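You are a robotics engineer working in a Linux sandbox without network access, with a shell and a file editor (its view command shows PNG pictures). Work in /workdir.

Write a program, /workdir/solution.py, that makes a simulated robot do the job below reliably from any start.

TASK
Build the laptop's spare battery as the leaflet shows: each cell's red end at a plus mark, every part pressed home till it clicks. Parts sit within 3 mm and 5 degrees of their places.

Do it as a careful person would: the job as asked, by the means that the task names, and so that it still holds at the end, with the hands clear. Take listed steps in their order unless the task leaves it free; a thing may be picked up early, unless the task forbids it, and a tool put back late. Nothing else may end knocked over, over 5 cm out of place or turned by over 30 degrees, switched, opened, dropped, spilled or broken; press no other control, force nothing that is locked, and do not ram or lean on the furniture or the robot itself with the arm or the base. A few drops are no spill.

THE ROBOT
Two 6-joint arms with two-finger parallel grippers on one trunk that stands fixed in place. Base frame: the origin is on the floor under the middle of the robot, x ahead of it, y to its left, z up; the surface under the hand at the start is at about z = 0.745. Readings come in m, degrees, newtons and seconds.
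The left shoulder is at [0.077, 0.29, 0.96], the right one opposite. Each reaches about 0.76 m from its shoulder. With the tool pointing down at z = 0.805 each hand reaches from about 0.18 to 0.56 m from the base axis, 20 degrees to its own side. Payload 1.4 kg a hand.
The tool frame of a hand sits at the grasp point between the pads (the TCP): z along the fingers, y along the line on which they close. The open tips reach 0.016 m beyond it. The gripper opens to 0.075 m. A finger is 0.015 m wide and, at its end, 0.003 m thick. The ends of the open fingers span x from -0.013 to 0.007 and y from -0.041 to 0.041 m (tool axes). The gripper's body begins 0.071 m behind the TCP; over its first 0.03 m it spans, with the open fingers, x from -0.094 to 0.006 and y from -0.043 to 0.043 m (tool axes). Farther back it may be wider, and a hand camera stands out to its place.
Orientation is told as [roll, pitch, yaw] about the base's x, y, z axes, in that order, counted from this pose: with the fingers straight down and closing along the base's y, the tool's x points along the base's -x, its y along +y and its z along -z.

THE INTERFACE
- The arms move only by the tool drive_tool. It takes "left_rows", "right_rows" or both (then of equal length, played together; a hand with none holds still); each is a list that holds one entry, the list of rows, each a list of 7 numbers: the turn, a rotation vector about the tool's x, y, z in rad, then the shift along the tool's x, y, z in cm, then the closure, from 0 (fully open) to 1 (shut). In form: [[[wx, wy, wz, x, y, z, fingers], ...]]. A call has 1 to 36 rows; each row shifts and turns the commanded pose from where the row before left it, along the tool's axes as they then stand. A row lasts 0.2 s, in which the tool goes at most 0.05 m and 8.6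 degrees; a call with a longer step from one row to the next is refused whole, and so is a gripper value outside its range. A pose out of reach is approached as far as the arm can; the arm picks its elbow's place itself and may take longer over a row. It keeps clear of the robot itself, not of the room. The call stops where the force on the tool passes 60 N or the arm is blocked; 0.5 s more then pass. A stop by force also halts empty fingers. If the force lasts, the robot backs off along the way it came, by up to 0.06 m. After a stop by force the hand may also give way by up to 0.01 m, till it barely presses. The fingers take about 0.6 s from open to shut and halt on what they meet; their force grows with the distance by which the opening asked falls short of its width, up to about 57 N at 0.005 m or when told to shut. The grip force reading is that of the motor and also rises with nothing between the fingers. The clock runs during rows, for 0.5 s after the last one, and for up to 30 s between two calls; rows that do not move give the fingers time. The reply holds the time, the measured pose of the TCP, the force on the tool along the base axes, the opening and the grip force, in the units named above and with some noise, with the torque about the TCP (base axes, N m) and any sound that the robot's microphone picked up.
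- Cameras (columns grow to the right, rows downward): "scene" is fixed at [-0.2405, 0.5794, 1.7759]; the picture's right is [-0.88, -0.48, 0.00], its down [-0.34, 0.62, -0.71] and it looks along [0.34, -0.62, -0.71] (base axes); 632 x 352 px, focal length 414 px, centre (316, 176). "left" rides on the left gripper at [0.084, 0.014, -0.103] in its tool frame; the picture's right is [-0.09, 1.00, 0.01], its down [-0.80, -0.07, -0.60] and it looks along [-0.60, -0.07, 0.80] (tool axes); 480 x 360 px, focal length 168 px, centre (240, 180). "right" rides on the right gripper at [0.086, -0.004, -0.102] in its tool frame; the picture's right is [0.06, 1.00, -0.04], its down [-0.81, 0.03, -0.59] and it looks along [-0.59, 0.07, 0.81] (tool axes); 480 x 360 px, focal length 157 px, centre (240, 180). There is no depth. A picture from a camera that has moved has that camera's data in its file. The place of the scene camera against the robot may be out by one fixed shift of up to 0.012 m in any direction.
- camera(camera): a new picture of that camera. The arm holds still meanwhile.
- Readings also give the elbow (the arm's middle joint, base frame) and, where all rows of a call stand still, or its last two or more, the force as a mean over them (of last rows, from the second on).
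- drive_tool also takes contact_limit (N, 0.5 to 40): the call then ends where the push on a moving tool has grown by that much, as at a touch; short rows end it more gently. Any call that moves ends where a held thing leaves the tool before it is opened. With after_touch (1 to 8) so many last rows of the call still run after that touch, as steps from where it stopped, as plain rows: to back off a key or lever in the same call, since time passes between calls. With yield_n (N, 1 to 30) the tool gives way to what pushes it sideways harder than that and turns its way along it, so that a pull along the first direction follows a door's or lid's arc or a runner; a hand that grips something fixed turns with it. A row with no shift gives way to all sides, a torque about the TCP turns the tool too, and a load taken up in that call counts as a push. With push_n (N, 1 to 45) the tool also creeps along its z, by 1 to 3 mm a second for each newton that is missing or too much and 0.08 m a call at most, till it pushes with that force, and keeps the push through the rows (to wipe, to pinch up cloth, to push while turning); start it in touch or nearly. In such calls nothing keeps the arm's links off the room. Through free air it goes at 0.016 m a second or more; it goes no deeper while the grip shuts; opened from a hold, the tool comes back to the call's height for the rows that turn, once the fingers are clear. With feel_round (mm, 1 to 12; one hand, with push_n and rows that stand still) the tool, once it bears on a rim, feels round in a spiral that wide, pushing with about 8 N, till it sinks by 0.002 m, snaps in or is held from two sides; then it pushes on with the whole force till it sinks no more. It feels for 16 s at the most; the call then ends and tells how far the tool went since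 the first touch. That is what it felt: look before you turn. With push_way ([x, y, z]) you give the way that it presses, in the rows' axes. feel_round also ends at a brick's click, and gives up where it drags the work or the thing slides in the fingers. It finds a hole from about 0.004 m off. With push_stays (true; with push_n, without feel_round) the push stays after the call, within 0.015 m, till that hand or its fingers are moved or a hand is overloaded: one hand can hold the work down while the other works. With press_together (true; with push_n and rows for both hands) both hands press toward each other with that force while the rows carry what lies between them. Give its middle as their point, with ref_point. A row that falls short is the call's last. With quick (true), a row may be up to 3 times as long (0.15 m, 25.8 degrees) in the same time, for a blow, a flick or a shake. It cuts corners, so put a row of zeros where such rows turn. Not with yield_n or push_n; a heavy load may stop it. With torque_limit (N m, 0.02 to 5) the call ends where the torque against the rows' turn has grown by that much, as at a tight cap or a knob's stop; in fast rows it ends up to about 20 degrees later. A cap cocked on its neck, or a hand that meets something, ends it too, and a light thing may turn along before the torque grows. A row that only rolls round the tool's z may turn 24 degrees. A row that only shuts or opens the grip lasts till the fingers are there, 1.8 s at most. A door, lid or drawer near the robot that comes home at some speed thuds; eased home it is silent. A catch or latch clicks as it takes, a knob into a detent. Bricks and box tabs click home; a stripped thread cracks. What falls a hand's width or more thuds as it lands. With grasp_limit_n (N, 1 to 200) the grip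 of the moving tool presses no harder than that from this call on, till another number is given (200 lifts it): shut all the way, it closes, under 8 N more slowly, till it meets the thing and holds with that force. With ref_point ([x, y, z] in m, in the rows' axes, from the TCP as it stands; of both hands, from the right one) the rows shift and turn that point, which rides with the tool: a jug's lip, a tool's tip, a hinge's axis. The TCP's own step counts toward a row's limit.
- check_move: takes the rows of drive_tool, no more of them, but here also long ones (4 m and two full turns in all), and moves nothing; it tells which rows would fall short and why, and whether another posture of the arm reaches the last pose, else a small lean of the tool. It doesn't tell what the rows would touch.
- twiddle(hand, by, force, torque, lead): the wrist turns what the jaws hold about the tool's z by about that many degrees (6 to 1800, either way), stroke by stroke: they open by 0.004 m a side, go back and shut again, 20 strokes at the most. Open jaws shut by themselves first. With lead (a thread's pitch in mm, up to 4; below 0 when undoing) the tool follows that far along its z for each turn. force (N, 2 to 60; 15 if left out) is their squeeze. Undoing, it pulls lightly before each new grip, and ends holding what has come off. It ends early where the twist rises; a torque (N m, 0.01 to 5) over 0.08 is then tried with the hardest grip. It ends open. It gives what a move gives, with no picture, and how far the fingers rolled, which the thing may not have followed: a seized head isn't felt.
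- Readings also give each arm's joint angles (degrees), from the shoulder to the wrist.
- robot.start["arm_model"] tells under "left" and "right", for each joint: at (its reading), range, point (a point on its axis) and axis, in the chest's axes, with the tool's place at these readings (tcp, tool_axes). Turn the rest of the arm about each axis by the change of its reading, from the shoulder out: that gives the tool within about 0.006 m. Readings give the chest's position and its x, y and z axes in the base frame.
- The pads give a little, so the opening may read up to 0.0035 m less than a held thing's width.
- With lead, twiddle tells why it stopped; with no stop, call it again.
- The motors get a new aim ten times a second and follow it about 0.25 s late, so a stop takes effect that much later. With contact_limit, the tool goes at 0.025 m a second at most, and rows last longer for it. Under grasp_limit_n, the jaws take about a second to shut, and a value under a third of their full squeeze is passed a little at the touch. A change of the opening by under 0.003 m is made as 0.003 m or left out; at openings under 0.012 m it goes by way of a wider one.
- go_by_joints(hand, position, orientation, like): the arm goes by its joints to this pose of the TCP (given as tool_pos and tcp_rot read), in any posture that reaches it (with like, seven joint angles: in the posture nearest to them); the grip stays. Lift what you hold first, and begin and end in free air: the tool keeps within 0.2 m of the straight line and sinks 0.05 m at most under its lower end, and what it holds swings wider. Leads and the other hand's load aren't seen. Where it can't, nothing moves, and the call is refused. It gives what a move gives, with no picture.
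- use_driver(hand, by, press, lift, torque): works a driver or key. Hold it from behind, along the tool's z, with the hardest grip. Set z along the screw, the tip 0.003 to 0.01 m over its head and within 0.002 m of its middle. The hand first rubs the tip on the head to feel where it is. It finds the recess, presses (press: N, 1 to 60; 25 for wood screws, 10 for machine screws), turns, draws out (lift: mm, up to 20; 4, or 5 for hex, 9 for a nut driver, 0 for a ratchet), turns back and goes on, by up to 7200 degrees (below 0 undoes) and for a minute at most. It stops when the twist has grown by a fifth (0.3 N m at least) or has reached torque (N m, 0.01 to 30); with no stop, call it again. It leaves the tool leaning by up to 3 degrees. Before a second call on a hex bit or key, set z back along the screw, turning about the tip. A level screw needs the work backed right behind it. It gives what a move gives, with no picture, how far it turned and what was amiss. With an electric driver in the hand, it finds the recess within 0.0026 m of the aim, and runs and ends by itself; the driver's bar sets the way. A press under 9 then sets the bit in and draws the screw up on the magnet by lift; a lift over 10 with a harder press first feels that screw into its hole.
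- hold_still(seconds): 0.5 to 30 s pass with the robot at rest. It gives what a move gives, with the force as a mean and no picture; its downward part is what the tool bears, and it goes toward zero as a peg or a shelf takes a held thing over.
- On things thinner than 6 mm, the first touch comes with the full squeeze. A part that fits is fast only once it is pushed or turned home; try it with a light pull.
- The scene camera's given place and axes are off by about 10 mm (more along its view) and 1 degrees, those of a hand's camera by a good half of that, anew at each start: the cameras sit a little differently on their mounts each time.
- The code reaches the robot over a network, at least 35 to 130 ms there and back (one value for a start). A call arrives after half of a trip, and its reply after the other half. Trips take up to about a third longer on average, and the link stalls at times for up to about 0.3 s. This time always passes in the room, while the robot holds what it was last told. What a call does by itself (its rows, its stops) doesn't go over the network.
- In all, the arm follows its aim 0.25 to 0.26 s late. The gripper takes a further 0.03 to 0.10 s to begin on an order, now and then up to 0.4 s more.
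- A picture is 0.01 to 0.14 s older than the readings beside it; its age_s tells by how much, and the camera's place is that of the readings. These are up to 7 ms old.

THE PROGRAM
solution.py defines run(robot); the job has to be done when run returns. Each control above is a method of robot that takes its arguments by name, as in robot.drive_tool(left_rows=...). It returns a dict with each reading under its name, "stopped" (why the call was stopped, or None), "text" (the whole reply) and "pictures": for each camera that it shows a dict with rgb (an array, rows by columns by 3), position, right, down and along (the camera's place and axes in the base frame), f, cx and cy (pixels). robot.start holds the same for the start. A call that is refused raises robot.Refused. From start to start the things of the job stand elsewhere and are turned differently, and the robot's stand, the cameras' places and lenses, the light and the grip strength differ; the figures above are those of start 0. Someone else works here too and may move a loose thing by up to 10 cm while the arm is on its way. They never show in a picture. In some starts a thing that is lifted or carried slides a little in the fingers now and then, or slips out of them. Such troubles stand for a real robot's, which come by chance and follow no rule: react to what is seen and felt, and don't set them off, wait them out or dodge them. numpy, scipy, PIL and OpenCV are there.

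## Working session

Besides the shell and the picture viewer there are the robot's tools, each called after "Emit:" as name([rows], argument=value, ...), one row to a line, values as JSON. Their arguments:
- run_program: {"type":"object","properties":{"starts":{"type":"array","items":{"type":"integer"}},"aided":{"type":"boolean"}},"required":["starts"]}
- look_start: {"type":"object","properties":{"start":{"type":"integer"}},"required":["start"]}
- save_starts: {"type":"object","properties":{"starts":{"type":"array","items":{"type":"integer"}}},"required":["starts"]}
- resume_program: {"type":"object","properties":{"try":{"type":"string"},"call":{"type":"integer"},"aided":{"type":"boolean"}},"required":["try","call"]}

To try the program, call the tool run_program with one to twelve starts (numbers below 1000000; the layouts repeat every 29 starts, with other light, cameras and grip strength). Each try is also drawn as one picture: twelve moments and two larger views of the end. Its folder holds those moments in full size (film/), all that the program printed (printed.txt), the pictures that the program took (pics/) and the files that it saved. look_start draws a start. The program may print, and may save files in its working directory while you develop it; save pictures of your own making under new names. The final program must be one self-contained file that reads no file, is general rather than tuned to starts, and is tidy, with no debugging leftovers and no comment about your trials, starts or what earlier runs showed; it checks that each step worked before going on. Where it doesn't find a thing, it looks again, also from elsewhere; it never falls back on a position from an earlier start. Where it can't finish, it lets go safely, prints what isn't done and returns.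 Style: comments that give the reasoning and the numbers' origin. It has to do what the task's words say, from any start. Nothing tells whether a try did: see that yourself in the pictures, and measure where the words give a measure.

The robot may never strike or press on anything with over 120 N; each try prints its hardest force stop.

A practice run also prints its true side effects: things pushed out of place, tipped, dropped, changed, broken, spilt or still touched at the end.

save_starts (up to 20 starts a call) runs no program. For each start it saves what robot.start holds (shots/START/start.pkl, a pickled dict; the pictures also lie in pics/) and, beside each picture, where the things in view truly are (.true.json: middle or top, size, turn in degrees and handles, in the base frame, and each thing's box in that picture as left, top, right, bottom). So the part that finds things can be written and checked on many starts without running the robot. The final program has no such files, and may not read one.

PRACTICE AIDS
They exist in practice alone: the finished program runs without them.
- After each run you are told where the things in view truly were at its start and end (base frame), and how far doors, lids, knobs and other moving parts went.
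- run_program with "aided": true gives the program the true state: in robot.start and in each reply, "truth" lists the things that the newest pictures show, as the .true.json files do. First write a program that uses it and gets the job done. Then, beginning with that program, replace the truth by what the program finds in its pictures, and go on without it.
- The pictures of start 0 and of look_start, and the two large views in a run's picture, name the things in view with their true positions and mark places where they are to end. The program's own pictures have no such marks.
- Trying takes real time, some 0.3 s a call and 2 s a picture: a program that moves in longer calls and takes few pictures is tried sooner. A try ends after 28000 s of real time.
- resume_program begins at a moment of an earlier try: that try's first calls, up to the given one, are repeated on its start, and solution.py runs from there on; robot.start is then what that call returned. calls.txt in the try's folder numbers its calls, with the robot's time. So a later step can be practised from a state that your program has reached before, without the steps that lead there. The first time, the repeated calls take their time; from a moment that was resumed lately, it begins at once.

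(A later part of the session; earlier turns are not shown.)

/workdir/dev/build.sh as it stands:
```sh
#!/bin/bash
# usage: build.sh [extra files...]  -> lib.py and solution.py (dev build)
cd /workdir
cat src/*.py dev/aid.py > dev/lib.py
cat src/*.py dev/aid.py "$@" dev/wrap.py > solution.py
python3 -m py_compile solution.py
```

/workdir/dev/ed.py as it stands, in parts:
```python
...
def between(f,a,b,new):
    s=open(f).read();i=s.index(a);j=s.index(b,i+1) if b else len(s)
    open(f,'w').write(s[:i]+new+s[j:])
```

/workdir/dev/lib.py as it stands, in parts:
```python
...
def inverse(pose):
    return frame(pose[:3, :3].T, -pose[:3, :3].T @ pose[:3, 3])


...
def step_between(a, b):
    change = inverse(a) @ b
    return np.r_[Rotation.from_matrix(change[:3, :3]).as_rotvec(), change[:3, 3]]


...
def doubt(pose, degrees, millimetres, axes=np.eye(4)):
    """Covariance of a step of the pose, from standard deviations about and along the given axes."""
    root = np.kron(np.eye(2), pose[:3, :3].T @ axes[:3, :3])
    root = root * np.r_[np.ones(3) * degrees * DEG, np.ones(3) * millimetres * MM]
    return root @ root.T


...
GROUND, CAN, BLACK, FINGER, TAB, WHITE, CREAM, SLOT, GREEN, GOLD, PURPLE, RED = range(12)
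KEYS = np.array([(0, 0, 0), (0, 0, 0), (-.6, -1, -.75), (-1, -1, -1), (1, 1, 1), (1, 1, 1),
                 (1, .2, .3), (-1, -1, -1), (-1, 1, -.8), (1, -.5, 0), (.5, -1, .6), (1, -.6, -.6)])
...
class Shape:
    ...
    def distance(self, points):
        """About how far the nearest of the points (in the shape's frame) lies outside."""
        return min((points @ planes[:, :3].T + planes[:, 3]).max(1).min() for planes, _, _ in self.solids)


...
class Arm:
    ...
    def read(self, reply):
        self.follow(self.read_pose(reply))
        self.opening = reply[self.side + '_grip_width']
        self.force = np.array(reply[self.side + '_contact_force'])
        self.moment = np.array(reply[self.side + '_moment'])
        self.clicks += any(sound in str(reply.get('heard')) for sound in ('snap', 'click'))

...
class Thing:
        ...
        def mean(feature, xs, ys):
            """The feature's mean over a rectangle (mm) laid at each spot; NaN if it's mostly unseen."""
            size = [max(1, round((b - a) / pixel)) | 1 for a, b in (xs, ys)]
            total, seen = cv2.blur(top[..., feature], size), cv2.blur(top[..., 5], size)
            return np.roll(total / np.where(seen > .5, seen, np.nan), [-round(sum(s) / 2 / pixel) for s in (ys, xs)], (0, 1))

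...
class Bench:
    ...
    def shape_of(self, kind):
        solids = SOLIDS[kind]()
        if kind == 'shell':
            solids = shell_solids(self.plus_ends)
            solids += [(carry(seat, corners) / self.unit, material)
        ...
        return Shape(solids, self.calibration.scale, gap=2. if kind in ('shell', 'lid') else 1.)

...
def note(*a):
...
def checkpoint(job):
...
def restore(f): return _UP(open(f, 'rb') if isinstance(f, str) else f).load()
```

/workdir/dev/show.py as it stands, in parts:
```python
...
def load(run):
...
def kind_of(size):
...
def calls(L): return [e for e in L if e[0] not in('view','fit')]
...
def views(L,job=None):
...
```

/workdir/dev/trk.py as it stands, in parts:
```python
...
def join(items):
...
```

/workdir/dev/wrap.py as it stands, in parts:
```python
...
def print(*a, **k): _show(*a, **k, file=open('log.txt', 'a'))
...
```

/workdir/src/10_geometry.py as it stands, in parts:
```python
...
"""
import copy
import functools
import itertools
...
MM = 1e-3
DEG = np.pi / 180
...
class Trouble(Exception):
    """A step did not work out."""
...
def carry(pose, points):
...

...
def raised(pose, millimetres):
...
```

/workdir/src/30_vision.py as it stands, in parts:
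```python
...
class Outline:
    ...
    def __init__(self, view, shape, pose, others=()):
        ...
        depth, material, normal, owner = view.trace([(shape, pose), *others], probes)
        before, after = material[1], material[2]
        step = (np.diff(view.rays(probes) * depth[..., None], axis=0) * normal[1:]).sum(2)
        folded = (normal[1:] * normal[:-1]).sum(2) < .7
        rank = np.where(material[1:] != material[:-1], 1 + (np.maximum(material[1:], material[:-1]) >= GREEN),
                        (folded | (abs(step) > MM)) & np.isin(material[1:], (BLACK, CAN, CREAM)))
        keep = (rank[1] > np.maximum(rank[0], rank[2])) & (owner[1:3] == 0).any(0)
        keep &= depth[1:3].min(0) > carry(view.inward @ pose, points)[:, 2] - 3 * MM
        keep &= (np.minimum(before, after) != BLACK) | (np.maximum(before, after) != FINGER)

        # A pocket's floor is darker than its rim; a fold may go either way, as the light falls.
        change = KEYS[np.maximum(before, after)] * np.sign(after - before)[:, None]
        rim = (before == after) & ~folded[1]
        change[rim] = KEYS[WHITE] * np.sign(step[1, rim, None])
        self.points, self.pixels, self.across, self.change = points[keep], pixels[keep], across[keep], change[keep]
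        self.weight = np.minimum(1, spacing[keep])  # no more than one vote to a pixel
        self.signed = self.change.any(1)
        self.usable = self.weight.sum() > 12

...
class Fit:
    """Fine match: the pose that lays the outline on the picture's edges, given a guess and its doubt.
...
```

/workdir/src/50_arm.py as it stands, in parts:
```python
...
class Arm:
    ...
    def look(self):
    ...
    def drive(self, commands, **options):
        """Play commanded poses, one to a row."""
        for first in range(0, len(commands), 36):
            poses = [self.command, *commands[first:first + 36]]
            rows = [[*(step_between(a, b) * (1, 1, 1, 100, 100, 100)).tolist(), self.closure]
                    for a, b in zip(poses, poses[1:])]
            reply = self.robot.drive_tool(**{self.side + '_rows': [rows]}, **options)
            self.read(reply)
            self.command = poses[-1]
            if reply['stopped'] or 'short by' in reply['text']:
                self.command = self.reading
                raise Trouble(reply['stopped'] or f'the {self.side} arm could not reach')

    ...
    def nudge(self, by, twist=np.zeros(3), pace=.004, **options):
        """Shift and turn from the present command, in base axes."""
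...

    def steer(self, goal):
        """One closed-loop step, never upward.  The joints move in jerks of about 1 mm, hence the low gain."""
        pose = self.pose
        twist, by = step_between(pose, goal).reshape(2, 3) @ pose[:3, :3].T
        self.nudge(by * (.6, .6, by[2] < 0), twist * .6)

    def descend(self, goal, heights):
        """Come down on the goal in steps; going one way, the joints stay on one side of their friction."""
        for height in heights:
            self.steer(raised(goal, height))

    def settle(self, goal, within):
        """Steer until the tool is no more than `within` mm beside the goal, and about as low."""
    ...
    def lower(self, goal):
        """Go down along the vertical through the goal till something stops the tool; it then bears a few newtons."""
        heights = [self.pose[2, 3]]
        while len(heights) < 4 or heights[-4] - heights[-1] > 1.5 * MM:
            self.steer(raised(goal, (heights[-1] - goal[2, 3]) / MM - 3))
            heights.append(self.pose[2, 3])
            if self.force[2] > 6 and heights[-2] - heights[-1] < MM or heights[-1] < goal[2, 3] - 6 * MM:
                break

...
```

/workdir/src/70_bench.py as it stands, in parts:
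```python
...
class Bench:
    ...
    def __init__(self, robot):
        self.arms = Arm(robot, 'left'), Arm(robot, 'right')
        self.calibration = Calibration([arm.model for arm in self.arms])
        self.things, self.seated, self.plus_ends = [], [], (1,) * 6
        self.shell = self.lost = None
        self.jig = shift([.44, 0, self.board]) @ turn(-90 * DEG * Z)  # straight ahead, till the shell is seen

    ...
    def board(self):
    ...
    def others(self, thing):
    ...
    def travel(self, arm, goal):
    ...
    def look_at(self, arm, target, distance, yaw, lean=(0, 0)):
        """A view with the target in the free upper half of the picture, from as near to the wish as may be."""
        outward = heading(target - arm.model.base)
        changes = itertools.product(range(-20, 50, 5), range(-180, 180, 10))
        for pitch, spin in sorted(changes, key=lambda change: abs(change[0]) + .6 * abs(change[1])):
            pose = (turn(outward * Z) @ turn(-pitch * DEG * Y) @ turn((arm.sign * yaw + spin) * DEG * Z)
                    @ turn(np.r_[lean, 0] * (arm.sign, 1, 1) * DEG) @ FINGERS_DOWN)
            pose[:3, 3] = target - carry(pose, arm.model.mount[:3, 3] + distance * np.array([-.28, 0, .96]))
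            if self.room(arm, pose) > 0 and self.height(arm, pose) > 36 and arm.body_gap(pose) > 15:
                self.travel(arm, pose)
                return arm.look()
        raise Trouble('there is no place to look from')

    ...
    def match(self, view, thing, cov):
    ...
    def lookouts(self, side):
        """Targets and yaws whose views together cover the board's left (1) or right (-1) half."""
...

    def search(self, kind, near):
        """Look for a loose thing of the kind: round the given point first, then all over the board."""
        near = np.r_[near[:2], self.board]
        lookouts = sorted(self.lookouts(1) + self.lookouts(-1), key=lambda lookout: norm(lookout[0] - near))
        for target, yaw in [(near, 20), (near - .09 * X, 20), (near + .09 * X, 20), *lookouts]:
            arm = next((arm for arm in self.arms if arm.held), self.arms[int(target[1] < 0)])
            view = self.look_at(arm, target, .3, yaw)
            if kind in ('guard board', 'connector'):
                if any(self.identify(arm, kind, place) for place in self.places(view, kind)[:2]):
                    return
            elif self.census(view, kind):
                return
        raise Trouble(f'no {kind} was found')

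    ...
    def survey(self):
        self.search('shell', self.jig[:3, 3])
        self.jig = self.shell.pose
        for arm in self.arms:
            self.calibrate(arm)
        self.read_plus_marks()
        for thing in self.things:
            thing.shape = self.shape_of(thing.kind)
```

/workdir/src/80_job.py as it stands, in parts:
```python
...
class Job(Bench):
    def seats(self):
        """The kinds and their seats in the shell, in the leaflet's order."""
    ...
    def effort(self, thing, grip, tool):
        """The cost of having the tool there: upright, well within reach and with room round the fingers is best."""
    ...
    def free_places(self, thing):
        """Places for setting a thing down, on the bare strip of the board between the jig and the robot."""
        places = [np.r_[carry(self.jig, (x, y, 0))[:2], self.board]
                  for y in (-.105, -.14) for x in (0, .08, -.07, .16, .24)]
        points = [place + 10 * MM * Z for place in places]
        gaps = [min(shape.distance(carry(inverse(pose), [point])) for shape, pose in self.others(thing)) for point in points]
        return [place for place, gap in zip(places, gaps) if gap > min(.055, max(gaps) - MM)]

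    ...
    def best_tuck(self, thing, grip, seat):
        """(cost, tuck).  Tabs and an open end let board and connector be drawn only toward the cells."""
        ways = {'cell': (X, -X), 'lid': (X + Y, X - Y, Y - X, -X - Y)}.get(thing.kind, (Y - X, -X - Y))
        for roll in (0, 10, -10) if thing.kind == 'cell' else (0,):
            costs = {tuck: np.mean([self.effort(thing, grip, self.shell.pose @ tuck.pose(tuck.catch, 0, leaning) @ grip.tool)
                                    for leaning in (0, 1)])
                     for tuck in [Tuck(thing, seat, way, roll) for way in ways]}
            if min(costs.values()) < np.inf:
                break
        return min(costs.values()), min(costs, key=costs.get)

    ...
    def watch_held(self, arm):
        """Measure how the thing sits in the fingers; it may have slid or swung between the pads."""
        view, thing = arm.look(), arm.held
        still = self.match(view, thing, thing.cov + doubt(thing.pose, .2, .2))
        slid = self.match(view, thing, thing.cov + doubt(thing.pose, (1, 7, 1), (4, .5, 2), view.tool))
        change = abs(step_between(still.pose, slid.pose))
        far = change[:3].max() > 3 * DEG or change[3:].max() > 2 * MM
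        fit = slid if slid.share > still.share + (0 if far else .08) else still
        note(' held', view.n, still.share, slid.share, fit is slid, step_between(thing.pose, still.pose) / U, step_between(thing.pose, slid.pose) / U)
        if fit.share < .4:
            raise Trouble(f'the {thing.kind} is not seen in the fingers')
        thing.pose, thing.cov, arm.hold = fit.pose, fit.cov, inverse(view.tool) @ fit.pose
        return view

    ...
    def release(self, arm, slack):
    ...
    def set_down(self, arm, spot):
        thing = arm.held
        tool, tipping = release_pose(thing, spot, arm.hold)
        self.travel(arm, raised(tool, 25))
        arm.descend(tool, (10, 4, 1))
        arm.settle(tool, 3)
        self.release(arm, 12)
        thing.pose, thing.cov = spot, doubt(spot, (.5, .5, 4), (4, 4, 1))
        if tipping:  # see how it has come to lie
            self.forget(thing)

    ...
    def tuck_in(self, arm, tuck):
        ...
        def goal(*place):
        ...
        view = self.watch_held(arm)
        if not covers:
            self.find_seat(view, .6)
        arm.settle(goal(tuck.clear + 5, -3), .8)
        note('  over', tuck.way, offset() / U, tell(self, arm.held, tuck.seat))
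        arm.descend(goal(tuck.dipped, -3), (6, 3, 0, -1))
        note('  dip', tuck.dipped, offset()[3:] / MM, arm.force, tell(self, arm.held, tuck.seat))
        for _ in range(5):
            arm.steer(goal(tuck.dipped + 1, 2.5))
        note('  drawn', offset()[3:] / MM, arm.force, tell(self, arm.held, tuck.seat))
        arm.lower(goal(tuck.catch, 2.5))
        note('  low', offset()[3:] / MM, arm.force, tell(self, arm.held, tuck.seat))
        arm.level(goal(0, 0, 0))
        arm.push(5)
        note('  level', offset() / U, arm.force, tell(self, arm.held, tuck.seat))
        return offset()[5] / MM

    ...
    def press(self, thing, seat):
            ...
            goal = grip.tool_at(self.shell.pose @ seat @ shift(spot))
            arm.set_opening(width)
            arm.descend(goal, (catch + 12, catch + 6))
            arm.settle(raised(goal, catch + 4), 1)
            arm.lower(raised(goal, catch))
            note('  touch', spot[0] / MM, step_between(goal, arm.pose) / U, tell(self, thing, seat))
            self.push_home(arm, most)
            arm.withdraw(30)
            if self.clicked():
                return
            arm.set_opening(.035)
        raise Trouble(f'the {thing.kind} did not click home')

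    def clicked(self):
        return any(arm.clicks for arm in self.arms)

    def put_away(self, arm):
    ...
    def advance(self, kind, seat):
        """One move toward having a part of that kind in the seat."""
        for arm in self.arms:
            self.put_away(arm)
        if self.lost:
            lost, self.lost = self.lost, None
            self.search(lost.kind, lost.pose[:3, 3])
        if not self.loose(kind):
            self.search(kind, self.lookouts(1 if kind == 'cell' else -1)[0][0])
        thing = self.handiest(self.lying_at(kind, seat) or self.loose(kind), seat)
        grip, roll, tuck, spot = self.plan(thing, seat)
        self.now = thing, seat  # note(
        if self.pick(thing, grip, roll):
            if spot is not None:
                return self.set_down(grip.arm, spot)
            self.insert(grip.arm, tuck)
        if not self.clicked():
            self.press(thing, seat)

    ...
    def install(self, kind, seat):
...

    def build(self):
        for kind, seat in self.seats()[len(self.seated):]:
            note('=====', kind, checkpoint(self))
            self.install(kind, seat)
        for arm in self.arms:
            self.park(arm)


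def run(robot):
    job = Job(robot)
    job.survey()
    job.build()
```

View /workdir/v/a.png

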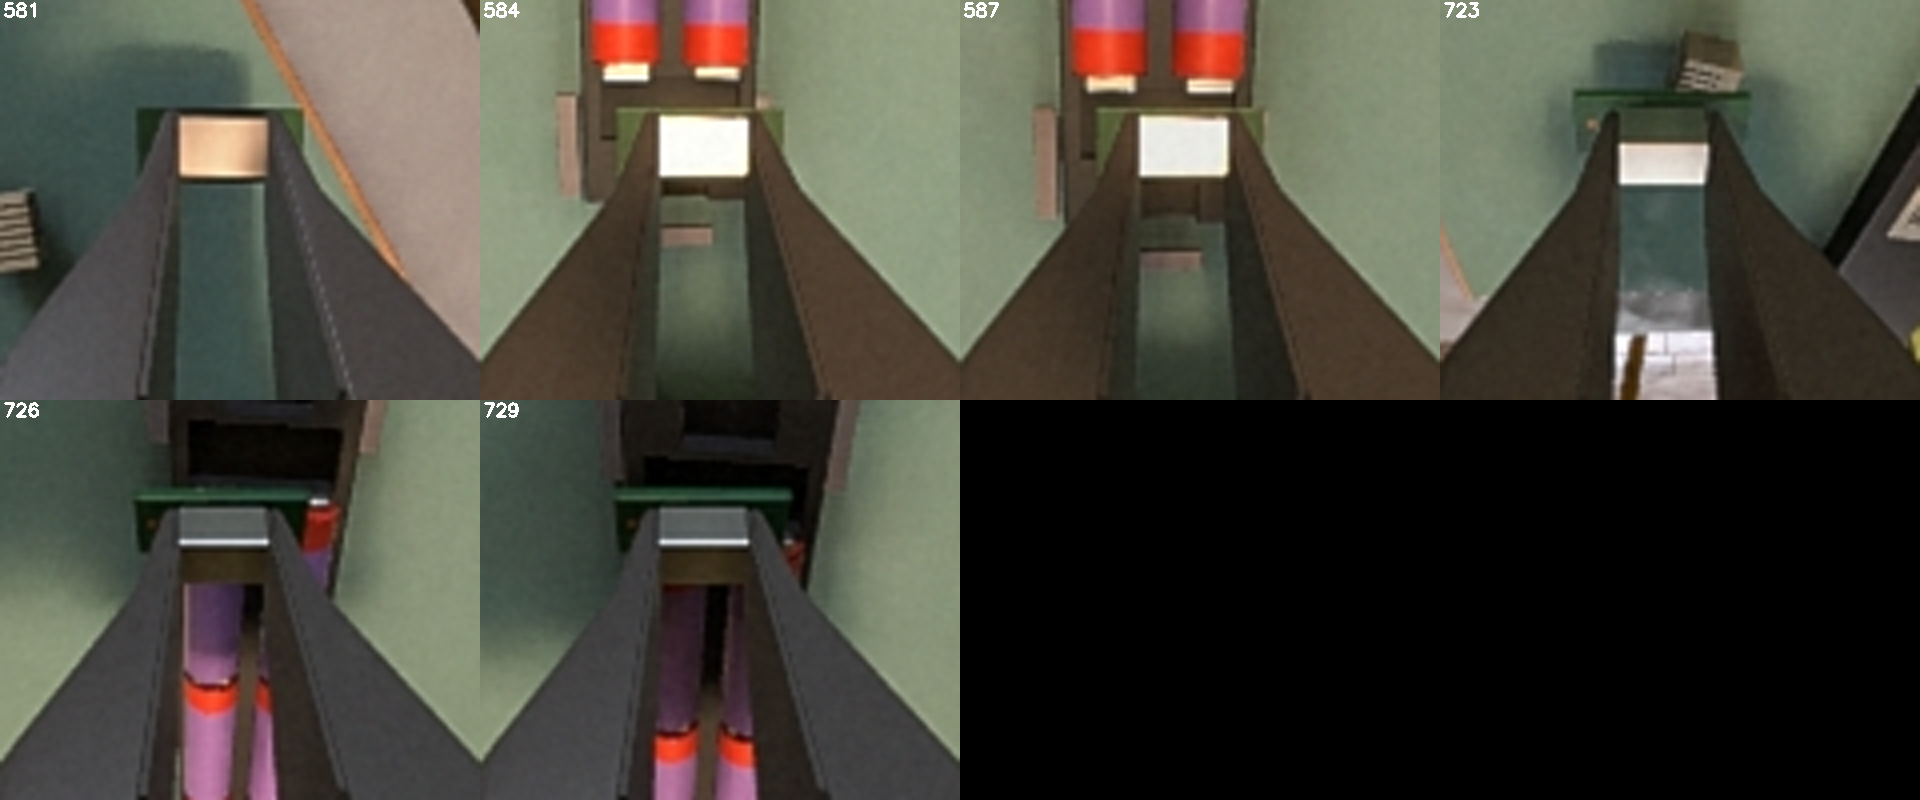

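```bash
cd /workdir && ls runs && cat > /tmp/f.py <<'E'
from dev.show import *
for run in sorted(os.listdir('runs')):
    try: C=calls(load(run))
    except Exception as e: continue
    F=[];last={}
    for e in C:
        if e[0]!='drive_tool' or not isinstance(e[2],dict): continue
        s=list(e[1])[0][:-5];r=e[2];z=r[s+'_tool_pos'][2]
        if s in last and z<last[s]-.003 and z>.803: F.append(r[s+'_contact_force'][2])
        last[s]=z
    if len(F)>10: print(run,len(F),np.percentile(F,[5,50,95,100]).round(1))
C=calls(load('032_start4'))
for n in (562,659,710,762):
    print(n,[(t['name'],t['centre'],t['tilt']) for t in C[n][2]['truth'] if 'conn' in t['name']])
E
python3 - < /tmp/f.py
```

```text
002_start0
003_start0
004_start0
004_start3
004_start6
004_start7
005_start7
006_start0
006_start3
007_start0
008_start0
008_start6
009_start6
010_start6
011_start0
012_start0
013_start0
014_start0
014_start3
014_start8
015_start0
016_start1
017_start1
018_start1
018_start4
018_start5
018_start7
019_start7
020_start1
021_start1
022_start1
023_start1
024_start1
025_start1
026_start1
027_start1
028_start1
029_start1
030_start1
031_start1
032_start0
032_start4
011_start0 14 [-0.7 -0.2  0.6  0.6]
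012_start0 15 [-1.6 -0.5  0.7  1.1]
013_start0 30 [-0.8 -0.1  1.1  4.7]
014_start0 35 [-0.9 -0.2  0.6  0.8]
014_start3 28 [-0.8 -0.   1.   1.1]
014_start8 26 [-1.2  0.2  0.8  1.3]
015_start0 33 [-0.6  0.2  0.8  1.3]
016_start1 12 [-0.9 -0.2  0.5  0.5]
017_start1 18 [-1.3 -0.2  0.5  0.5]
018_start1 24 [-1.  -0.2  1.   1.2]
018_start4 23 [-0.9  0.3  1.2  1.2]
018_start5 23 [-0.7  0.   1.   1. ]
018_start7 19 [-0.4  0.3  1.   1.4]
020_start1 33 [-0.8  0.   1.   1.2]
022_start1 39 [-0.9  0.2  1.   1.4]
023_start1 19 [-0.4  0.4  0.8  0.9]
030_start1 19 [-0.1  0.3  1.1  1.1]
031_start1 15 [-1.6  0.2  1.   1.3]
032_start0 95 [-0.9  0.1  1.   1.9]
032_start4 115 [-1.1  0.2  1.1  1.7]
562 [('battery connector', [0.32, -0.226, 0.764], 90)]
659 [('battery connector', [0.32, -0.225, 0.764], 90)]
710 [('battery connector', [0.325, -0.248, 0.764], 90)]
762 [('battery connector', [0.325, -0.248, 0.764], 90)]
```

```bash
cd /workdir && cat dev/ed.py dev/wrap.py && cat > /tmp/g.py <<'E'
from dev.show import *
L=load('032_start4');job,V=views(L)
j=restore('runs/032_start4/state556.pkl');sh=j.shape_of('guard board')
for base,ns in((581,(581,584,587,610,613)),(723,(723,726,729))):
    d=[e[1] for e in L if e[0]=='fit' and e[1]['n']==base and kind_of(e[1]['size'])=='guard board'][0]
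    loc=inverse(d['camera'])@d['pose']
    for n in ns:
        v=V[n];p=v.camera@loc
        S=[e[1] for e in L if e[0]=='fit' and e[1]['n']==n and kind_of(e[1]['size'])=='shell']
        o=[(j.shell.shape,S[0]['pose'])] if S else []
        f=Fit(v,sh,p,doubt(p,.5,.4),o);print(n,round(f.share,2),step_between(p,f.pose)/U)
E
dev/build.sh; python3 - < /tmp/g.py
python3 - <<'E'
import re
p='src/30_vision.py';s=open(p).read()
s=s.replace("""        change = KEYS[np.maximum(before, after)] * np.sign(after - before)[:, None]
""","""        lesser, greater = np.minimum(before, after), np.maximum(before, after)
        change = KEYS[greater] + .6 * KEYS[WHITE] * ((lesser == BLACK) & (greater == GREEN))[:, None]
        change *= np.sign(after - before)[:, None]
""")
open(p,'w').write(s)
E
dev/build.sh; python3 - < /tmp/g.py
```

```text
def sub(f,*pairs):
    s=open(f).read()
    for a,b in zip(pairs[::2],pairs[1::2]):
        assert s.count(a)==1,(s.count(a),a)
        s=s.replace(a,b)
    open(f,'w').write(s)
def between(f,a,b,new):
    s=open(f).read();i=s.index(a);j=s.index(b,i+1) if b else len(s)
    open(f,'w').write(s[:i]+new+s[j:])


# ======== development wrapper
import pickle, time, traceback, builtins
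np.set_printoptions(suppress=True, linewidth=200)
_LOG = []
_show = builtins.print
def print(*a, **k): _show(*a, **k, file=open('log.txt', 'a'))
class _Proxy:
    def __init__(s, r): s.r = r; s.start = r.start; s.Refused = r.Refused; s.n = 0; s.last = r.start; _LOG.append(('start', {}, r.start))
    def __getattr__(s, name):
        def call(**k):
            r = getattr(s.r, name)(**k); s.n += 1; _LOG.append((name, k, r)); s.last = r
            ex = [l for l in r['text'].split('\n') if l and not l.startswith(('left_', 'right_', 'time', 'chest', 'stops so far')) and 'allow a turn' not in l]
            if ex and name != 'camera': print('   [%d]' % s.n, ex)
            return r
        return call
_look = Arm.look
def _look2(s):
    v = _look(s); v.n = s.robot.n; _LOG.append(('view', dict(n=v.n, side=s.side, joints=v.joints, play=v.play, opening=s.opening, errors=s.model.errors.copy()), None)); return v
Arm.look = _look2
_fit = Fit.__init__
def _fit2(s, view, shape, guess, cov, others=(), *a, **k):
    _fit(s, view, shape, guess, cov, others, *a, **k)
    _LOG.append(('fit', dict(n=getattr(view, 'n', -1), size=(shape.high - shape.low) / shape.scale, scale=shape.scale, guess=guess, cov=cov, pose=s.pose, share=s.share, camera=view.camera, tool=view.tool, others=[((o.high - o.low) / o.scale, p) for o, p in others]), None))
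Fit.__init__ = _fit2
_run = globals().get('experiment', run)
def run(robot):
    global ROBOT
    t = time.process_time(); ROBOT = _Proxy(robot)
    try: _run(ROBOT)
    except Exception: print('\n'.join(l for l in traceback.format_exc().split('\n') if '^^' not in l)[-600:]); _show(traceback.format_exc()[-120:])
    finally: pickle.dump(_LOG, open('log.pkl', 'wb')); print('cpu', round(time.process_time() - t), JOB and checkpoint(JOB))
581 0.98 [ 0.07  0.02  0.04  0.   -0.03  0.03]
584 0.5 [-0.05 -0.    0.02  0.06  0.04  0.06]
587 0.51 [-0.05 -0.01  0.03  0.14  0.04  0.05]
610 0.59 [ 0.   -0.05 -0.    0.3   0.12  0.09]
613 0.55 [-0.01 -0.   -0.    0.19  0.11  0.07]
723 0.93 [-0.01  0.1   0.01  0.02  0.02  0.04]
726 0.69 [-0.02 -0.01  0.03 -0.2   0.04  0.02]
729 0.6 [-0.03  0.02  0.05 -0.23 -0.05  0.1 ]
581 0.98 [ 0.07  0.02  0.04  0.   -0.03  0.03]
584 0.68 [-0.01  0.06 -0.02 -0.16  0.12 -0.01]
587 0.68 [-0.02  0.07  0.03 -0.19  0.1  -0.  ]
610 0.73 [ 0.05  0.12 -0.12  0.04  0.31  0.06]
613 0.67 [ 0.05  0.09 -0.11  0.07  0.28  0.01]
723 0.93 [-0.01  0.1   0.01  0.02  0.02  0.04]
726 0.84 [ 0.03 -0.09  0.1  -0.04  0.04 -0.02]
729 0.76 [-0.04 -0.07  0.09 -0.03 -0.06  0.04]
```

```bash
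cd /workdir && python3 - <<'E'
from dev.ed import *
sub('src/30_vision.py',
"""        keep &= (np.minimum(before, after) != BLACK) | (np.maximum(before, after) != FINGER)

        # A pocket's floor is darker than its rim; a fold may go either way, as the light falls.
        lesser, greater = np.minimum(before, after), np.maximum(before, after)
""","""        lesser, greater = np.minimum(before, after), np.maximum(before, after)
        keep &= (lesser != BLACK) | (greater != FINGER)

        # The dark green is brighter than black, and a pocket's floor is darker than its rim.  A fold
        # may go either way, as the light falls.
""")
between('src/50_arm.py','    def steer(','    def descend(','''    def steer(self, goal, touch=4):
        """One closed-loop step: never upward, nor downward against `touch` N (free air reads up to 2 N).

        The joints move in jerks of about 1 mm, hence the low gain.
        """
        pose = self.pose
        twist, by = step_between(pose, goal).reshape(2, 3) @ pose[:3, :3].T
        self.nudge(by * (.6, .6, by[2] < 0 and self.force[2] < touch), twist * .6)

''')
sub('src/50_arm.py',"self.steer(raised(goal, (heights[-1] - goal[2, 3]) / MM - 3))","self.steer(raised(goal, (heights[-1] - goal[2, 3]) / MM - 3), 12)")
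sub('src/70_bench.py',
"""                self.travel(arm, pose)
                return arm.look()
""","""                with contextlib.suppress(Trouble):  # if the arm falls short, the view from there will do
                    self.travel(arm, pose)
                return arm.look()
""",
"""            thing.shape = self.shape_of(thing.kind)
""","""            thing.shape = self.shape_of(thing.kind)
        for kind in ('guard board', 'connector'):  # found now, so that nothing gets set down on them
            with contextlib.suppress(Trouble):
                self.search(kind)
""",
"""    def search(self, kind, near):
        \"\"\"Look for a loose thing of the kind: round the given point first, then all over the board.\"\"\"
""","""    def search(self, kind, near=None):
        \"\"\"Look for a loose thing of the kind: round the given point first, then all over the board.\"\"\"
        if near is None:  # the cells are laid out to the left of the shell, the other parts to its right
            near = self.lookouts(1 if kind == 'cell' else -1)[0][0]
""",
"self.things, self.seated, self.plus_ends = [], [], (1,) * 6","self.things, self.seated, self.blocked, self.plus_ends = [], [], [], (1,) * 6")
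sub('src/10_geometry.py','import copy\n','import contextlib\nimport copy\n')
sub('src/80_job.py',
"self.search(kind, self.lookouts(1 if kind == 'cell' else -1)[0][0])","self.search(kind)",
"""        points = [place + 10 * MM * Z for place in places]
        gaps = [min(shape.distance(carry(inverse(pose), [point])) for shape, pose in self.others(thing)) for point in points]
""","""        taken = self.others(thing) + [(thing.shape, spot) for spot in self.blocked]
        gaps = [min(shape.distance(carry(inverse(pose), [place + 10 * MM * Z])) for shape, pose in taken)
                for place in places]
""",
'''        """(cost, tuck).  Tabs and an open end let board and connector be drawn only toward the cells."""
        ways = {'cell': (X, -X), 'lid': (X + Y, X - Y, Y - X, -X - Y)}.get(thing.kind, (Y - X, -X - Y))
''','''        """(cost, tuck).  The connector's end of the shell is open, so parts are drawn against the other."""
        ways = {'cell': (X, -X), 'lid': (X + Y, X - Y)}.get(thing.kind, (Y - X, -X - Y))
''',
"""            costs = {tuck: np.mean([self.effort(thing, grip, self.shell.pose @ tuck.pose(tuck.catch, 0, leaning) @ grip.tool)
                                    for leaning in (0, 1)])
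                     for tuck in [Tuck(thing, seat, way, roll) for way in ways]}
""","""            costs = {}
            for tuck in (Tuck(thing, seat, way, roll) for way in ways):
                tools = [self.shell.pose @ tuck.pose(tuck.catch, 0, leaning) @ grip.tool for leaning in (0, 1)]
                costs[tuck] = .75 * sum(self.effort(thing, grip, tool) for tool in tools)
""",
"""        slid = self.match(view, thing, thing.cov + doubt(thing.pose, (1, 7, 1), (4, .5, 2), view.tool))
        change = abs(step_between(still.pose, slid.pose))
        far = change[:3].max() > 3 * DEG or change[3:].max() > 2 * MM
        fit = slid if slid.share > still.share + (0 if far else .08) else still
""","""        swing = 7 if thing.kind in ('cell', 'lid') else 1.5  # short parts offer no lever for that
        slid = self.match(view, thing, thing.cov + doubt(thing.pose, (1, swing, 1), (3, .5, 3), view.tool))
        fit = slid if slid.share > still.share + .1 else still
""",
"""        arm.settle(tool, 3)
""","""        arm.settle(tool, 3)
        if arm.pose[2, 3] > tool[2, 3] + 9 * MM:  # the lowest part stands 13 mm high
            self.blocked.append(spot)
            raise Trouble(f'something is in the way of the {thing.kind}')
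""",
"""            arm.steer(goal(tuck.dipped + 1, 2.5))
""","""            arm.steer(goal(tuck.dipped + 1, 2.5), 2.5)
""",
"""            if self.clicked():
                break
        else:
            raise Trouble('; '.join(dict.fromkeys(failures)))
""","""            if self.clicked():
                break
        else:
            raise Trouble('; '.join(dict.fromkeys(failures)))
        for arm in self.arms:
            if arm.held:
                self.release(arm, 5)
""")
between('src/80_job.py','    def build(self):',None,'''    def build(self):
        for kind, seat in self.seats()[len(self.seated):]:
            note('=====', kind, checkpoint(self))
            self.install(kind, seat)

    def clear_hands(self):
        for arm in sorted(self.arms, key=lambda arm: arm.held is None):
            for step in (self.put_away, self.put_away, self.park):
                with contextlib.suppress(Trouble):
                    step(arm)


def run(robot):
    job = Job(robot)
    try:
        job.survey()
        job.build()
        print('The battery is built: every part has clicked home.')
    except Trouble as trouble:
        print(f'Stopped: {trouble}.  Not fitted:', ', '.join(kind for kind, _ in job.seats()[len(job.seated):]))
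    job.clear_hands()
''')
sub('src/50_arm.py',"""            reply = self.robot.drive_tool(**{self.side + '_rows': [rows]}, **options)
""","""            try:
                reply = self.robot.drive_tool(**{self.side + '_rows': [rows]}, **options)
            except self.robot.Refused as refusal:
                raise Trouble(str(refusal))
""")
E
grep -h " held" runs/0{16,17,18,19,20,22,23,32}*/log.txt | awk '{d=$4-$3; if (d>0.04) print}' | sed 's/  */ /g' | cut -c1-120 | head -50
```

```text
 held 90 0.71 0.82 True [ 0. 0.4 0.1 0. -0.1 0.2] [ 0. 2.1 0.2 -0.6 0. 1.2]
 held 19 0.81 0.87 False [ 0. 0.5 0. 0.1 -0.1 0.2] [ 0. 1.8 0.1 -0.4 -0.1 0.7]
 held 22 0.83 0.88 False [ 0. 0.4 0. -0.1 0. 0.2] [ 0. 1.7 -0.1 -0.6 0. 0.8]
 held 77 0.87 0.92 False [ 0. -0.6 -0.1 -0.5 0. 0.3] [ 0. -1.1 -0.1 0.3 0. 1.2]
 held 81 0.48 0.94 True [ 0. 0.2 0.1 0.1 0. -0.2] [ 0. -4. 0.2 2.7 -0.1 -0.8]
 held 94 0.79 0.85 False [ 0. -0.3 -0.1 -0.3 -0.1 -0.5] [ 0. 0.8 -0.3 -1.1 0. -1.1]
 held 119 0.89 0.98 True [ 0. -0.1 -0.1 0. 0. 0. ] [ 0. -3.9 -0.2 0.3 0. -1.8]
 held 186 0.77 0.86 True [ 0. 0.7 0.7 1.6 0.4 -0.5] [ 0. -0.5 1.3 1.5 0.2 -1.1]
 held 190 0.83 0.9 False [ 0. 0.8 -0.1 0.5 0.2 0.9] [-0.1 0.4 0.2 1.4 0.2 1.6]
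 held 193 0.89 0.96 True [ 0. -0.2 0. 0.3 0. 0.2] [-0.1 -3.5 0.2 1.7 0. 0. ]
 held 273 0.82 0.86 False [ 0. 0.2 0.1 0.7 0.1 -0.4] [ 0. 1.3 0.1 0.9 0.1 -0.8]
 held 289 0.87 0.93 False [ 0. 0.3 0. 0.2 0. -0.1] [ 0. 0.2 0. 1.3 0. -1.5]
 held 329 0.77 0.82 False [0. 0.3 0.1 0. 0. 0.1] [ 0. 1.2 0.2 -0.5 0. 0.4]
 held 377 0.66 0.75 True [ 0. 0.1 -0.1 -0.2 0. 0.1] [ 0. 1. -0.5 -1.2 0.1 1. ]
 held 416 0.77 0.88 True [ 0. -0.9 0. 0.5 0.1 0. ] [ 0. -7.9 0.2 3.2 0.2 0. ]
 held 84 0.77 0.93 True [ 0.1 -0.7 0. -0.2 0.1 0. ] [ 0.1 -4.3 0.2 -0.7 0. -0.6]
 held 149 0.69 0.82 True [ 0. -1.6 -0.1 -0.3 0.6 -0.2] [ 0.1 -5. -0.1 -1. 0.5 -1.2]
 held 155 0.85 0.9 False [-0.1 -0.2 0.1 -0.7 -0.1 -0.4] [-0.1 -0.9 0.1 -1.6 -0.2 -1.1]
 held 159 0.67 0.88 True [ 0. 0.2 0.1 0.2 0. -0.1] [ 0. 2. -0.1 -0.1 0.1 0.6]
 held 223 0.57 0.79 True [ 0. -0.4 0. -0.2 0. -0.2] [ 0. -1.8 0.1 -0.1 -0.1 -0.7]
 held 349 0.67 0.84 True [ 0. 0.3 0.1 -0.4 0.2 0.1] [ 0. 3.7 -0.2 -0.3 0.2 -2.2]
 held 411 0.64 0.83 True [ 0. 0.1 0. 0.5 0. -0.1] [ 0. 1.7 -0.2 0.1 0.1 0.5]
 held 476 0.87 0.91 False [-0.1 0.8 0.2 0.9 0. -0.2] [-0.1 1.6 0.4 1.2 0.1 -0.7]
 held 570 0.68 0.8 True [ 0. 0.2 0.1 -0.8 0. 0.1] [ 0. 20.9 0.1 0.8 0. -1.1]
 held 604 0.71 0.75 False [-0.1 0. -0.2 -0.5 0. 0.1] [-0.5 0. -0.3 -0.6 0.2 -0.1]
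 held 164 0.76 0.83 False [ 0. 0.5 -0.1 -0.6 0. 0.5] [ 0.1 1.7 -0.1 -1.2 -0.1 1.5]
 held 235 0.7 0.83 True [0. 0.1 0. 0. 0. 0.2] [ 0.1 2.8 0.1 -0.9 -0.1 1.7]
 held 354 0.74 0.81 False [ 0. -2.2 -0.2 0.7 -0.2 0. ] [-0.1 -3.9 -0.4 1. -0.2 -0.5]
 held 386 0.73 0.77 False [ 0. 0.4 0. -0.4 -0.2 0.4] [ 0. 1.6 0. -1.1 -0.3 1.3]
 held 389 0.69 0.76 False [ 0. 0.2 0. -0.2 0. 0.2] [ 0. 1.4 0.1 -0.7 0. 0.9]
 held 587 0.52 0.56 True [-0.1 -0.1 0. 0.1 0. 0.2] [-0.3 13.5 -0.4 -1.9 -0.3 2.6]
 held 610 0.56 0.63 False [0.2 0.2 0.2 0.2 0.1 0.4] [ 0.4 -1.9 -0.4 1.5 0.2 0. ]
 held 613 0.44 0.53 True [-0.1 0. 0. 0. 0. 0.1] [-0.1 -7.3 -0.2 1.8 0. -0.2]
 held 634 0.56 0.69 True [ 0.2 -0.4 -0.4 0.1 0. 0.2] [ 0.6 -6.7 -0.1 0.2 0. 1.5]
 held 637 0.34 0.7 True [-0.1 3.5 -0.8 -0.3 -0.1 0.6] [ 0. 2.5 0. -2. -0.1 0.5]
 held 659 0.3 0.66 True [-0.2 -0.1 0.1 0. 0. -0.2] [-0.2 -4. 0.6 2.8 -0.1 0.3]
 held 662 0.6 0.79 True [-0.2 0.1 0.2 0. -0.1 0.6] [-0.3 13.1 0.4 -1.5 -0.2 2.1]
 held 781 0.38 0.83 True [ 0. -0.4 0. -0.4 -0.1 3.1] [ 0.3 -0.7 0.2 0.7 0. -6.6]
 held 840 0.69 0.83 True [ 0. 0.2 0.1 0.6 0.1 -0.1] [-0.2 11.6 0.2 1.3 0.1 -1.1]
 held 844 0.66 0.98 True [-0.1 -1.2 -0.1 0.1 0. -0.1] [ -0.1 -11. 0. -0.4 -0.1 0.1]
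 held 892 0.63 0.94 True [ 0.1 -0.3 0.1 -0.1 -0.2 -0.5] [ 0.2 0.9 0.4 0.3 0.1 -3.7]
```

```bash
cd /workdir && dev/build.sh && df -h . | tail -1 && du -sh runs runs/032_start4
```

```text
/dev/vda        252G  3.8G   78G   5% /
2.3G	runs
```

Emit:
run_program(starts=[2,3,5,6,7,8,9,11], aided=true)

```text
start 2: the program ran to its end; ended at 1764 s after 934 calls; force stops 0; side effects: none; picture: runs/033_start2/film.png
truly, at the start (base frame, m): battery cell middle [0.288, 0.258, 0.775], turned -83.0 degrees; battery cell middle [0.387, 0.266, 0.775], turned -81.0 degrees; battery cell middle [0.476, 0.164, 0.775], turned -80.0 degrees; battery cell middle [0.346, 0.109, 0.775], turned 97.0 degrees; battery cell middle [0.376, 0.151, 0.775], turned -85.0 degrees; battery cell middle [0.52, 0.175, 0.775], turned 98.0 degrees; guard board middle [0.266, -0.407, 0.763], turned -145.0 degrees; battery connector middle [0.348, -0.292, 0.773], turned -34.0 degrees; battery lid middle [0.483, -0.359, 0.775], turned 175.0 degrees; teal battery work board middle [0.41, -0.061, 0.762], turned -85.0 degrees; battery shell middle [0.446, -0.057, 0.778], turned -85.0 degrees
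truly, at the end (base frame, m): battery cell middle [0.426, 0.021, 0.782], turned -82.0 degrees; battery cell middle [0.451, 0.024, 0.782], turned -83.0 degrees; battery cell middle [0.435, -0.047, 0.782], turned -82.0 degrees; battery cell middle [0.46, -0.044, 0.782], turned -82.0 degrees; battery cell middle [0.469, -0.112, 0.782], turned -83.0 degrees; battery cell middle [0.445, -0.116, 0.782], turned -82.0 degrees; guard board middle [0.266, -0.407, 0.763], turned -145.0 degrees; battery connector middle [0.349, -0.292, 0.773], turned -34.0 degrees; battery lid middle [0.483, -0.359, 0.775], turned 175.0 degrees; water bottle middle [-0.11, 0.572, 0.966], turned 38.0 degrees

start 3: the program ran to its end; ended at 1013 s after 768 calls; force stops 0; side effects: none; picture: runs/033_start3/film.png
truly, at the start (base frame, m): battery cell middle [0.374, 0.355, 0.764], turned 70.0 degrees; battery cell middle [0.477, 0.35, 0.764], turned -93.0 degrees; battery cell middle [0.572, 0.353, 0.764], turned -75.0 degrees; battery cell middle [0.361, 0.225, 0.764], turned 81.0 degrees; battery cell middle [0.473, 0.265, 0.764], turned -93.0 degrees; battery cell middle [0.575, 0.194, 0.764], turned -71.0 degrees; guard board middle [0.335, -0.288, 0.763], turned -21.0 degrees; battery connector middle [0.358, -0.229, 0.762], turned -67.0 degrees; battery lid middle [0.529, -0.218, 0.764], turned -103.0 degrees; teal battery work board middle [0.477, 0.05, 0.752], turned -93.0 degrees; battery shell middle [0.515, 0.045, 0.766], turned -93.0 degrees
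truly, at the end (base frame, m): battery lid middle [0.515, 0.044, 0.772], turned -93.0 degrees

start 5: the program ran to its end; ended at 1600 s after 989 calls; force stops 0; side effects: none; picture: runs/033_start5/film.png
truly, at the start (base frame, m): battery cell middle [0.252, 0.303, 0.765], turned -155.0 degrees; battery cell middle [0.348, 0.308, 0.765], turned -160.0 degrees; battery cell middle [0.479, 0.265, 0.765], turned -177.0 degrees; battery cell middle [0.278, 0.145, 0.766], turned 87.0 degrees; battery cell middle [0.366, 0.194, 0.765], turned 73.0 degrees; battery cell middle [0.491, 0.208, 0.765], turned 7.0 degrees; battery connector middle [0.23, -0.33, 0.764], turned 0.0 degrees; battery lid middle [0.421, -0.411, 0.766], turned 96.0 degrees; battery shell middle [0.375, -0.079, 0.765], turned -93.0 degrees; teal battery work board middle [0.337, -0.077, 0.754], turned -93.0 degrees; battery leaflet middle [0.694, -0.056, 0.879], turned -97.0 degrees
truly, at the end (base frame, m): battery cell middle [0.23, -0.27, 0.779], turned -94.0 degrees; battery cell middle [0.233, -0.205, 0.775], turned -93.0 degrees; battery cell middle [0.236, -0.141, 0.77], turned -93.0 degrees; battery cell middle [0.253, -0.271, 0.779], turned -92.0 degrees; battery cell middle [0.259, -0.142, 0.77], turned -93.0 degrees; battery cell middle [0.256, -0.207, 0.775], turned -93.0 degrees; guard board middle [0.239, -0.314, 0.784], turned -93.0 degrees; battery connector middle [0.23, -0.328, 0.764], turned 86.0 degrees; battery lid middle [0.421, -0.41, 0.766], turned 96.0 degrees; battery shell middle [0.244, -0.224, 0.773], turned -93.0 degrees

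start 6: the program ran to its end; ended at 817 s after 618 calls; force stops 0; side effects: none; picture: runs/033_start6/film.png
truly, at the start (base frame, m): battery cell middle [0.25, 0.338, 0.771], turned 51.0 degrees; battery cell middle [0.328, 0.275, 0.771], turned 89.0 degrees; battery cell middle [0.415, 0.346, 0.771], turned 171.0 degrees; battery cell middle [0.267, 0.187, 0.771], turned -91.0 degrees; battery cell middle [0.327, 0.201, 0.771], turned 88.0 degrees; battery cell middle [0.424, 0.151, 0.771], turned -92.0 degrees; guard board middle [0.249, -0.358, 0.769], turned 147.0 degrees; battery connector middle [0.217, -0.32, 0.769], turned 111.0 degrees; battery lid middle [0.385, -0.273, 0.771], turned -41.0 degrees; teal battery work board middle [0.338, -0.037, 0.759], turned -91.0 degrees; battery shell middle [0.377, -0.037, 0.77], turned -91.0 degrees; battery leaflet middle [0.678, -0.056, 0.884], turned -95.0 degrees
truly, at the end (base frame, m): battery cell middle [0.365, -0.02, 0.773], turned -91.0 degrees; battery cell middle [0.366, 0.046, 0.773], turned -92.0 degrees; battery cell middle [0.363, -0.085, 0.781], turned -92.0 degrees; battery cell middle [0.388, -0.02, 0.773], turned -91.0 degrees; battery cell middle [0.387, -0.085, 0.773], turned -91.0 degrees; battery cell middle [0.39, 0.045, 0.773], turned -91.0 degrees; guard board middle [0.249, -0.358, 0.769], turned 147.0 degrees; battery connector middle [0.217, -0.319, 0.769], turned 109.0 degrees; battery lid middle [0.385, -0.273, 0.771], turned -41.0 degrees

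start 7: the program ran to its end; ended at 584 s after 437 calls; force stops 0; side effects: none; picture: runs/033_start7/film.png
truly, at the start (base frame, m): battery cell middle [0.263, 0.19, 0.768], turned -92.0 degrees; battery cell middle [0.323, 0.188, 0.768], turned 88.0 degrees; battery cell middle [0.429, 0.243, 0.768], turned 43.0 degrees; battery cell middle [0.28, 0.067, 0.768], turned -104.0 degrees; battery cell middle [0.32, 0.103, 0.768], turned 88.0 degrees; battery cell middle [0.465, 0.11, 0.768], turned 45.0 degrees; battery connector middle [0.228, -0.38, 0.767], turned 125.0 degrees; battery lid middle [0.384, -0.425, 0.769], turned -9.0 degrees; battery shell middle [0.369, -0.113, 0.768], turned -92.0 degrees; teal battery work board middle [0.329, -0.112, 0.756], turned -92.0 degrees; battery leaflet middle [0.668, -0.218, 0.881], turned -83.0 degrees; hinge pack middle [0.525, -0.38, 0.63], turned -47.0 degrees; socket pack middle [0.584, -0.318, 0.631], turned -44.0 degrees
truly, at the end (base frame, m): battery cell middle [0.384, -0.029, 0.771], turned -93.0 degrees; battery cell middle [0.382, -0.095, 0.778], turned -92.0 degrees; battery cell middle [0.321, 0.102, 0.768], turned 88.0 degrees; battery cell middle [0.464, 0.111, 0.769], turned 45.0 degrees; guard board middle [0.181, -0.415, 0.767], turned 3.0 degrees; battery connector middle [0.228, -0.38, 0.767], turned 123.0 degrees; battery lid middle [0.384, -0.425, 0.769], turned -9.0 degrees; battery shell middle [0.37, -0.113, 0.768], turned -92.0 degrees; teal battery work board middle [0.329, -0.112, 0.756], turned -92.0 degrees; water bottle middle [-0.114, 0.564, 0.96], turned 31.0 degrees; hinge pack middle [0.525, -0.38, 0.63], turned -47.0 degrees

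start 8: the program ran to its end; ended at 1199 s after 854 calls; force stops 0; side effects: none; picture: runs/033_start8/film.png
truly, at the start (base frame, m): battery cell middle [0.305, 0.292, 0.763], turned 123.0 degrees; battery cell middle [0.42, 0.317, 0.763], turned -91.0 degrees; battery cell middle [0.532, 0.254, 0.763], turned 6.0 degrees; battery cell middle [0.305, 0.172, 0.763], turned 91.0 degrees; battery cell middle [0.386, 0.237, 0.766], turned -17.0 degrees; battery cell middle [0.526, 0.201, 0.763], turned 100.0 degrees; guard board middle [0.319, -0.292, 0.761], turned -141.0 degrees; battery connector middle [0.394, -0.208, 0.761], turned 84.0 degrees; battery lid middle [0.543, -0.316, 0.763], turned -96.0 degrees; teal battery work board middle [0.428, 0.016, 0.751], turned -91.0 degrees; battery shell middle [0.465, 0.015, 0.762], turned -91.0 degrees
truly, at the end (base frame, m): battery cell middle [0.451, -0.05, 0.771], turned -89.0 degrees; battery cell middle [0.475, -0.05, 0.768], turned -89.0 degrees; battery cell middle [0.45, 0.015, 0.77], turned -89.0 degrees; battery cell middle [0.473, 0.016, 0.768], turned -88.0 degrees; battery lid middle [0.463, -0.002, 0.773], turned -89.0 degrees; water bottle middle [-0.018, 0.718, 0.955], turned 48.0 degrees

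start 9: the program ran to its end; ended at 909 s after 671 calls; force stops 0; side effects: bp shell is still touched; bp guard is still touched; picture: runs/033_start9/film.png
truly, at the start (base frame, m): battery cell middle [0.327, 0.248, 0.764], turned 86.0 degrees; battery cell middle [0.384, 0.244, 0.764], turned -94.0 degrees; battery cell middle [0.488, 0.244, 0.764], turned 141.0 degrees; battery cell middle [0.345, 0.17, 0.764], turned -87.0 degrees; battery cell middle [0.378, 0.157, 0.764], turned -94.0 degrees; battery cell middle [0.497, 0.088, 0.764], turned -8.0 degrees; guard board middle [0.446, -0.289, 0.762], turned -22.0 degrees; battery connector middle [0.211, -0.358, 0.762], turned 166.0 degrees; battery lid middle [0.459, -0.409, 0.764], turned -24.0 degrees; battery shell middle [0.416, -0.068, 0.767], turned -94.0 degrees; teal battery work board middle [0.379, -0.064, 0.751], turned -94.0 degrees; battery leaflet middle [0.722, -0.11, 0.877], turned -96.0 degrees
truly, at the end (base frame, m): battery cell middle [0.291, -0.344, 0.957], turned -92.0 degrees; battery cell middle [0.318, -0.276, 0.948], turned -92.0 degrees; battery cell middle [0.288, -0.412, 0.967], turned -92.0 degrees; battery cell middle [0.313, -0.413, 0.968], turned -93.0 degrees; battery cell middle [0.293, -0.275, 0.947], turned -91.0 degrees; battery cell middle [0.316, -0.345, 0.958], turned -92.0 degrees; guard board middle [0.299, -0.457, 0.976], turned -92.0 degrees; battery connector middle [0.211, -0.358, 0.762], turned 166.0 degrees; battery lid middle [0.459, -0.409, 0.764], turned -24.0 degrees; battery shell middle [0.303, -0.364, 0.957], turned -92.0 degrees

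start 11: the program ran to its end; ended at 1058 s after 800 calls; force stops 0; side effects: none; picture: runs/033_start11/film.png
truly, at the start (base frame, m): battery cell middle [0.329, 0.31, 0.76], turned 137.0 degrees; battery cell middle [0.446, 0.288, 0.76], turned 89.0 degrees; battery cell middle [0.512, 0.349, 0.76], turned -3.0 degrees; battery cell middle [0.377, 0.243, 0.76], turned -26.0 degrees; battery cell middle [0.445, 0.2, 0.76], turned -91.0 degrees; battery cell middle [0.51, 0.161, 0.76], turned -168.0 degrees; guard board middle [0.397, -0.317, 0.758], turned 81.0 degrees; battery connector middle [0.442, -0.259, 0.758], turned 46.0 degrees; battery lid middle [0.558, -0.296, 0.76], turned -118.0 degrees; teal battery work board middle [0.456, -0.019, 0.748], turned -91.0 degrees; battery shell middle [0.493, -0.02, 0.76], turned -91.0 degrees
truly, at the end (base frame, m): battery cell middle [0.483, 0.068, 0.763], turned -90.0 degrees; battery cell middle [0.507, 0.068, 0.763], turned -90.0 degrees; battery cell middle [0.482, 0.001, 0.763], turned -90.0 degrees; battery cell middle [0.505, -0.065, 0.763], turned -91.0 degrees; battery cell middle [0.506, 0.001, 0.763], turned -91.0 degrees; battery cell middle [0.481, -0.065, 0.763], turned -90.0 degrees; battery lid middle [0.494, -0.017, 0.766], turned -91.0 degrees
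```

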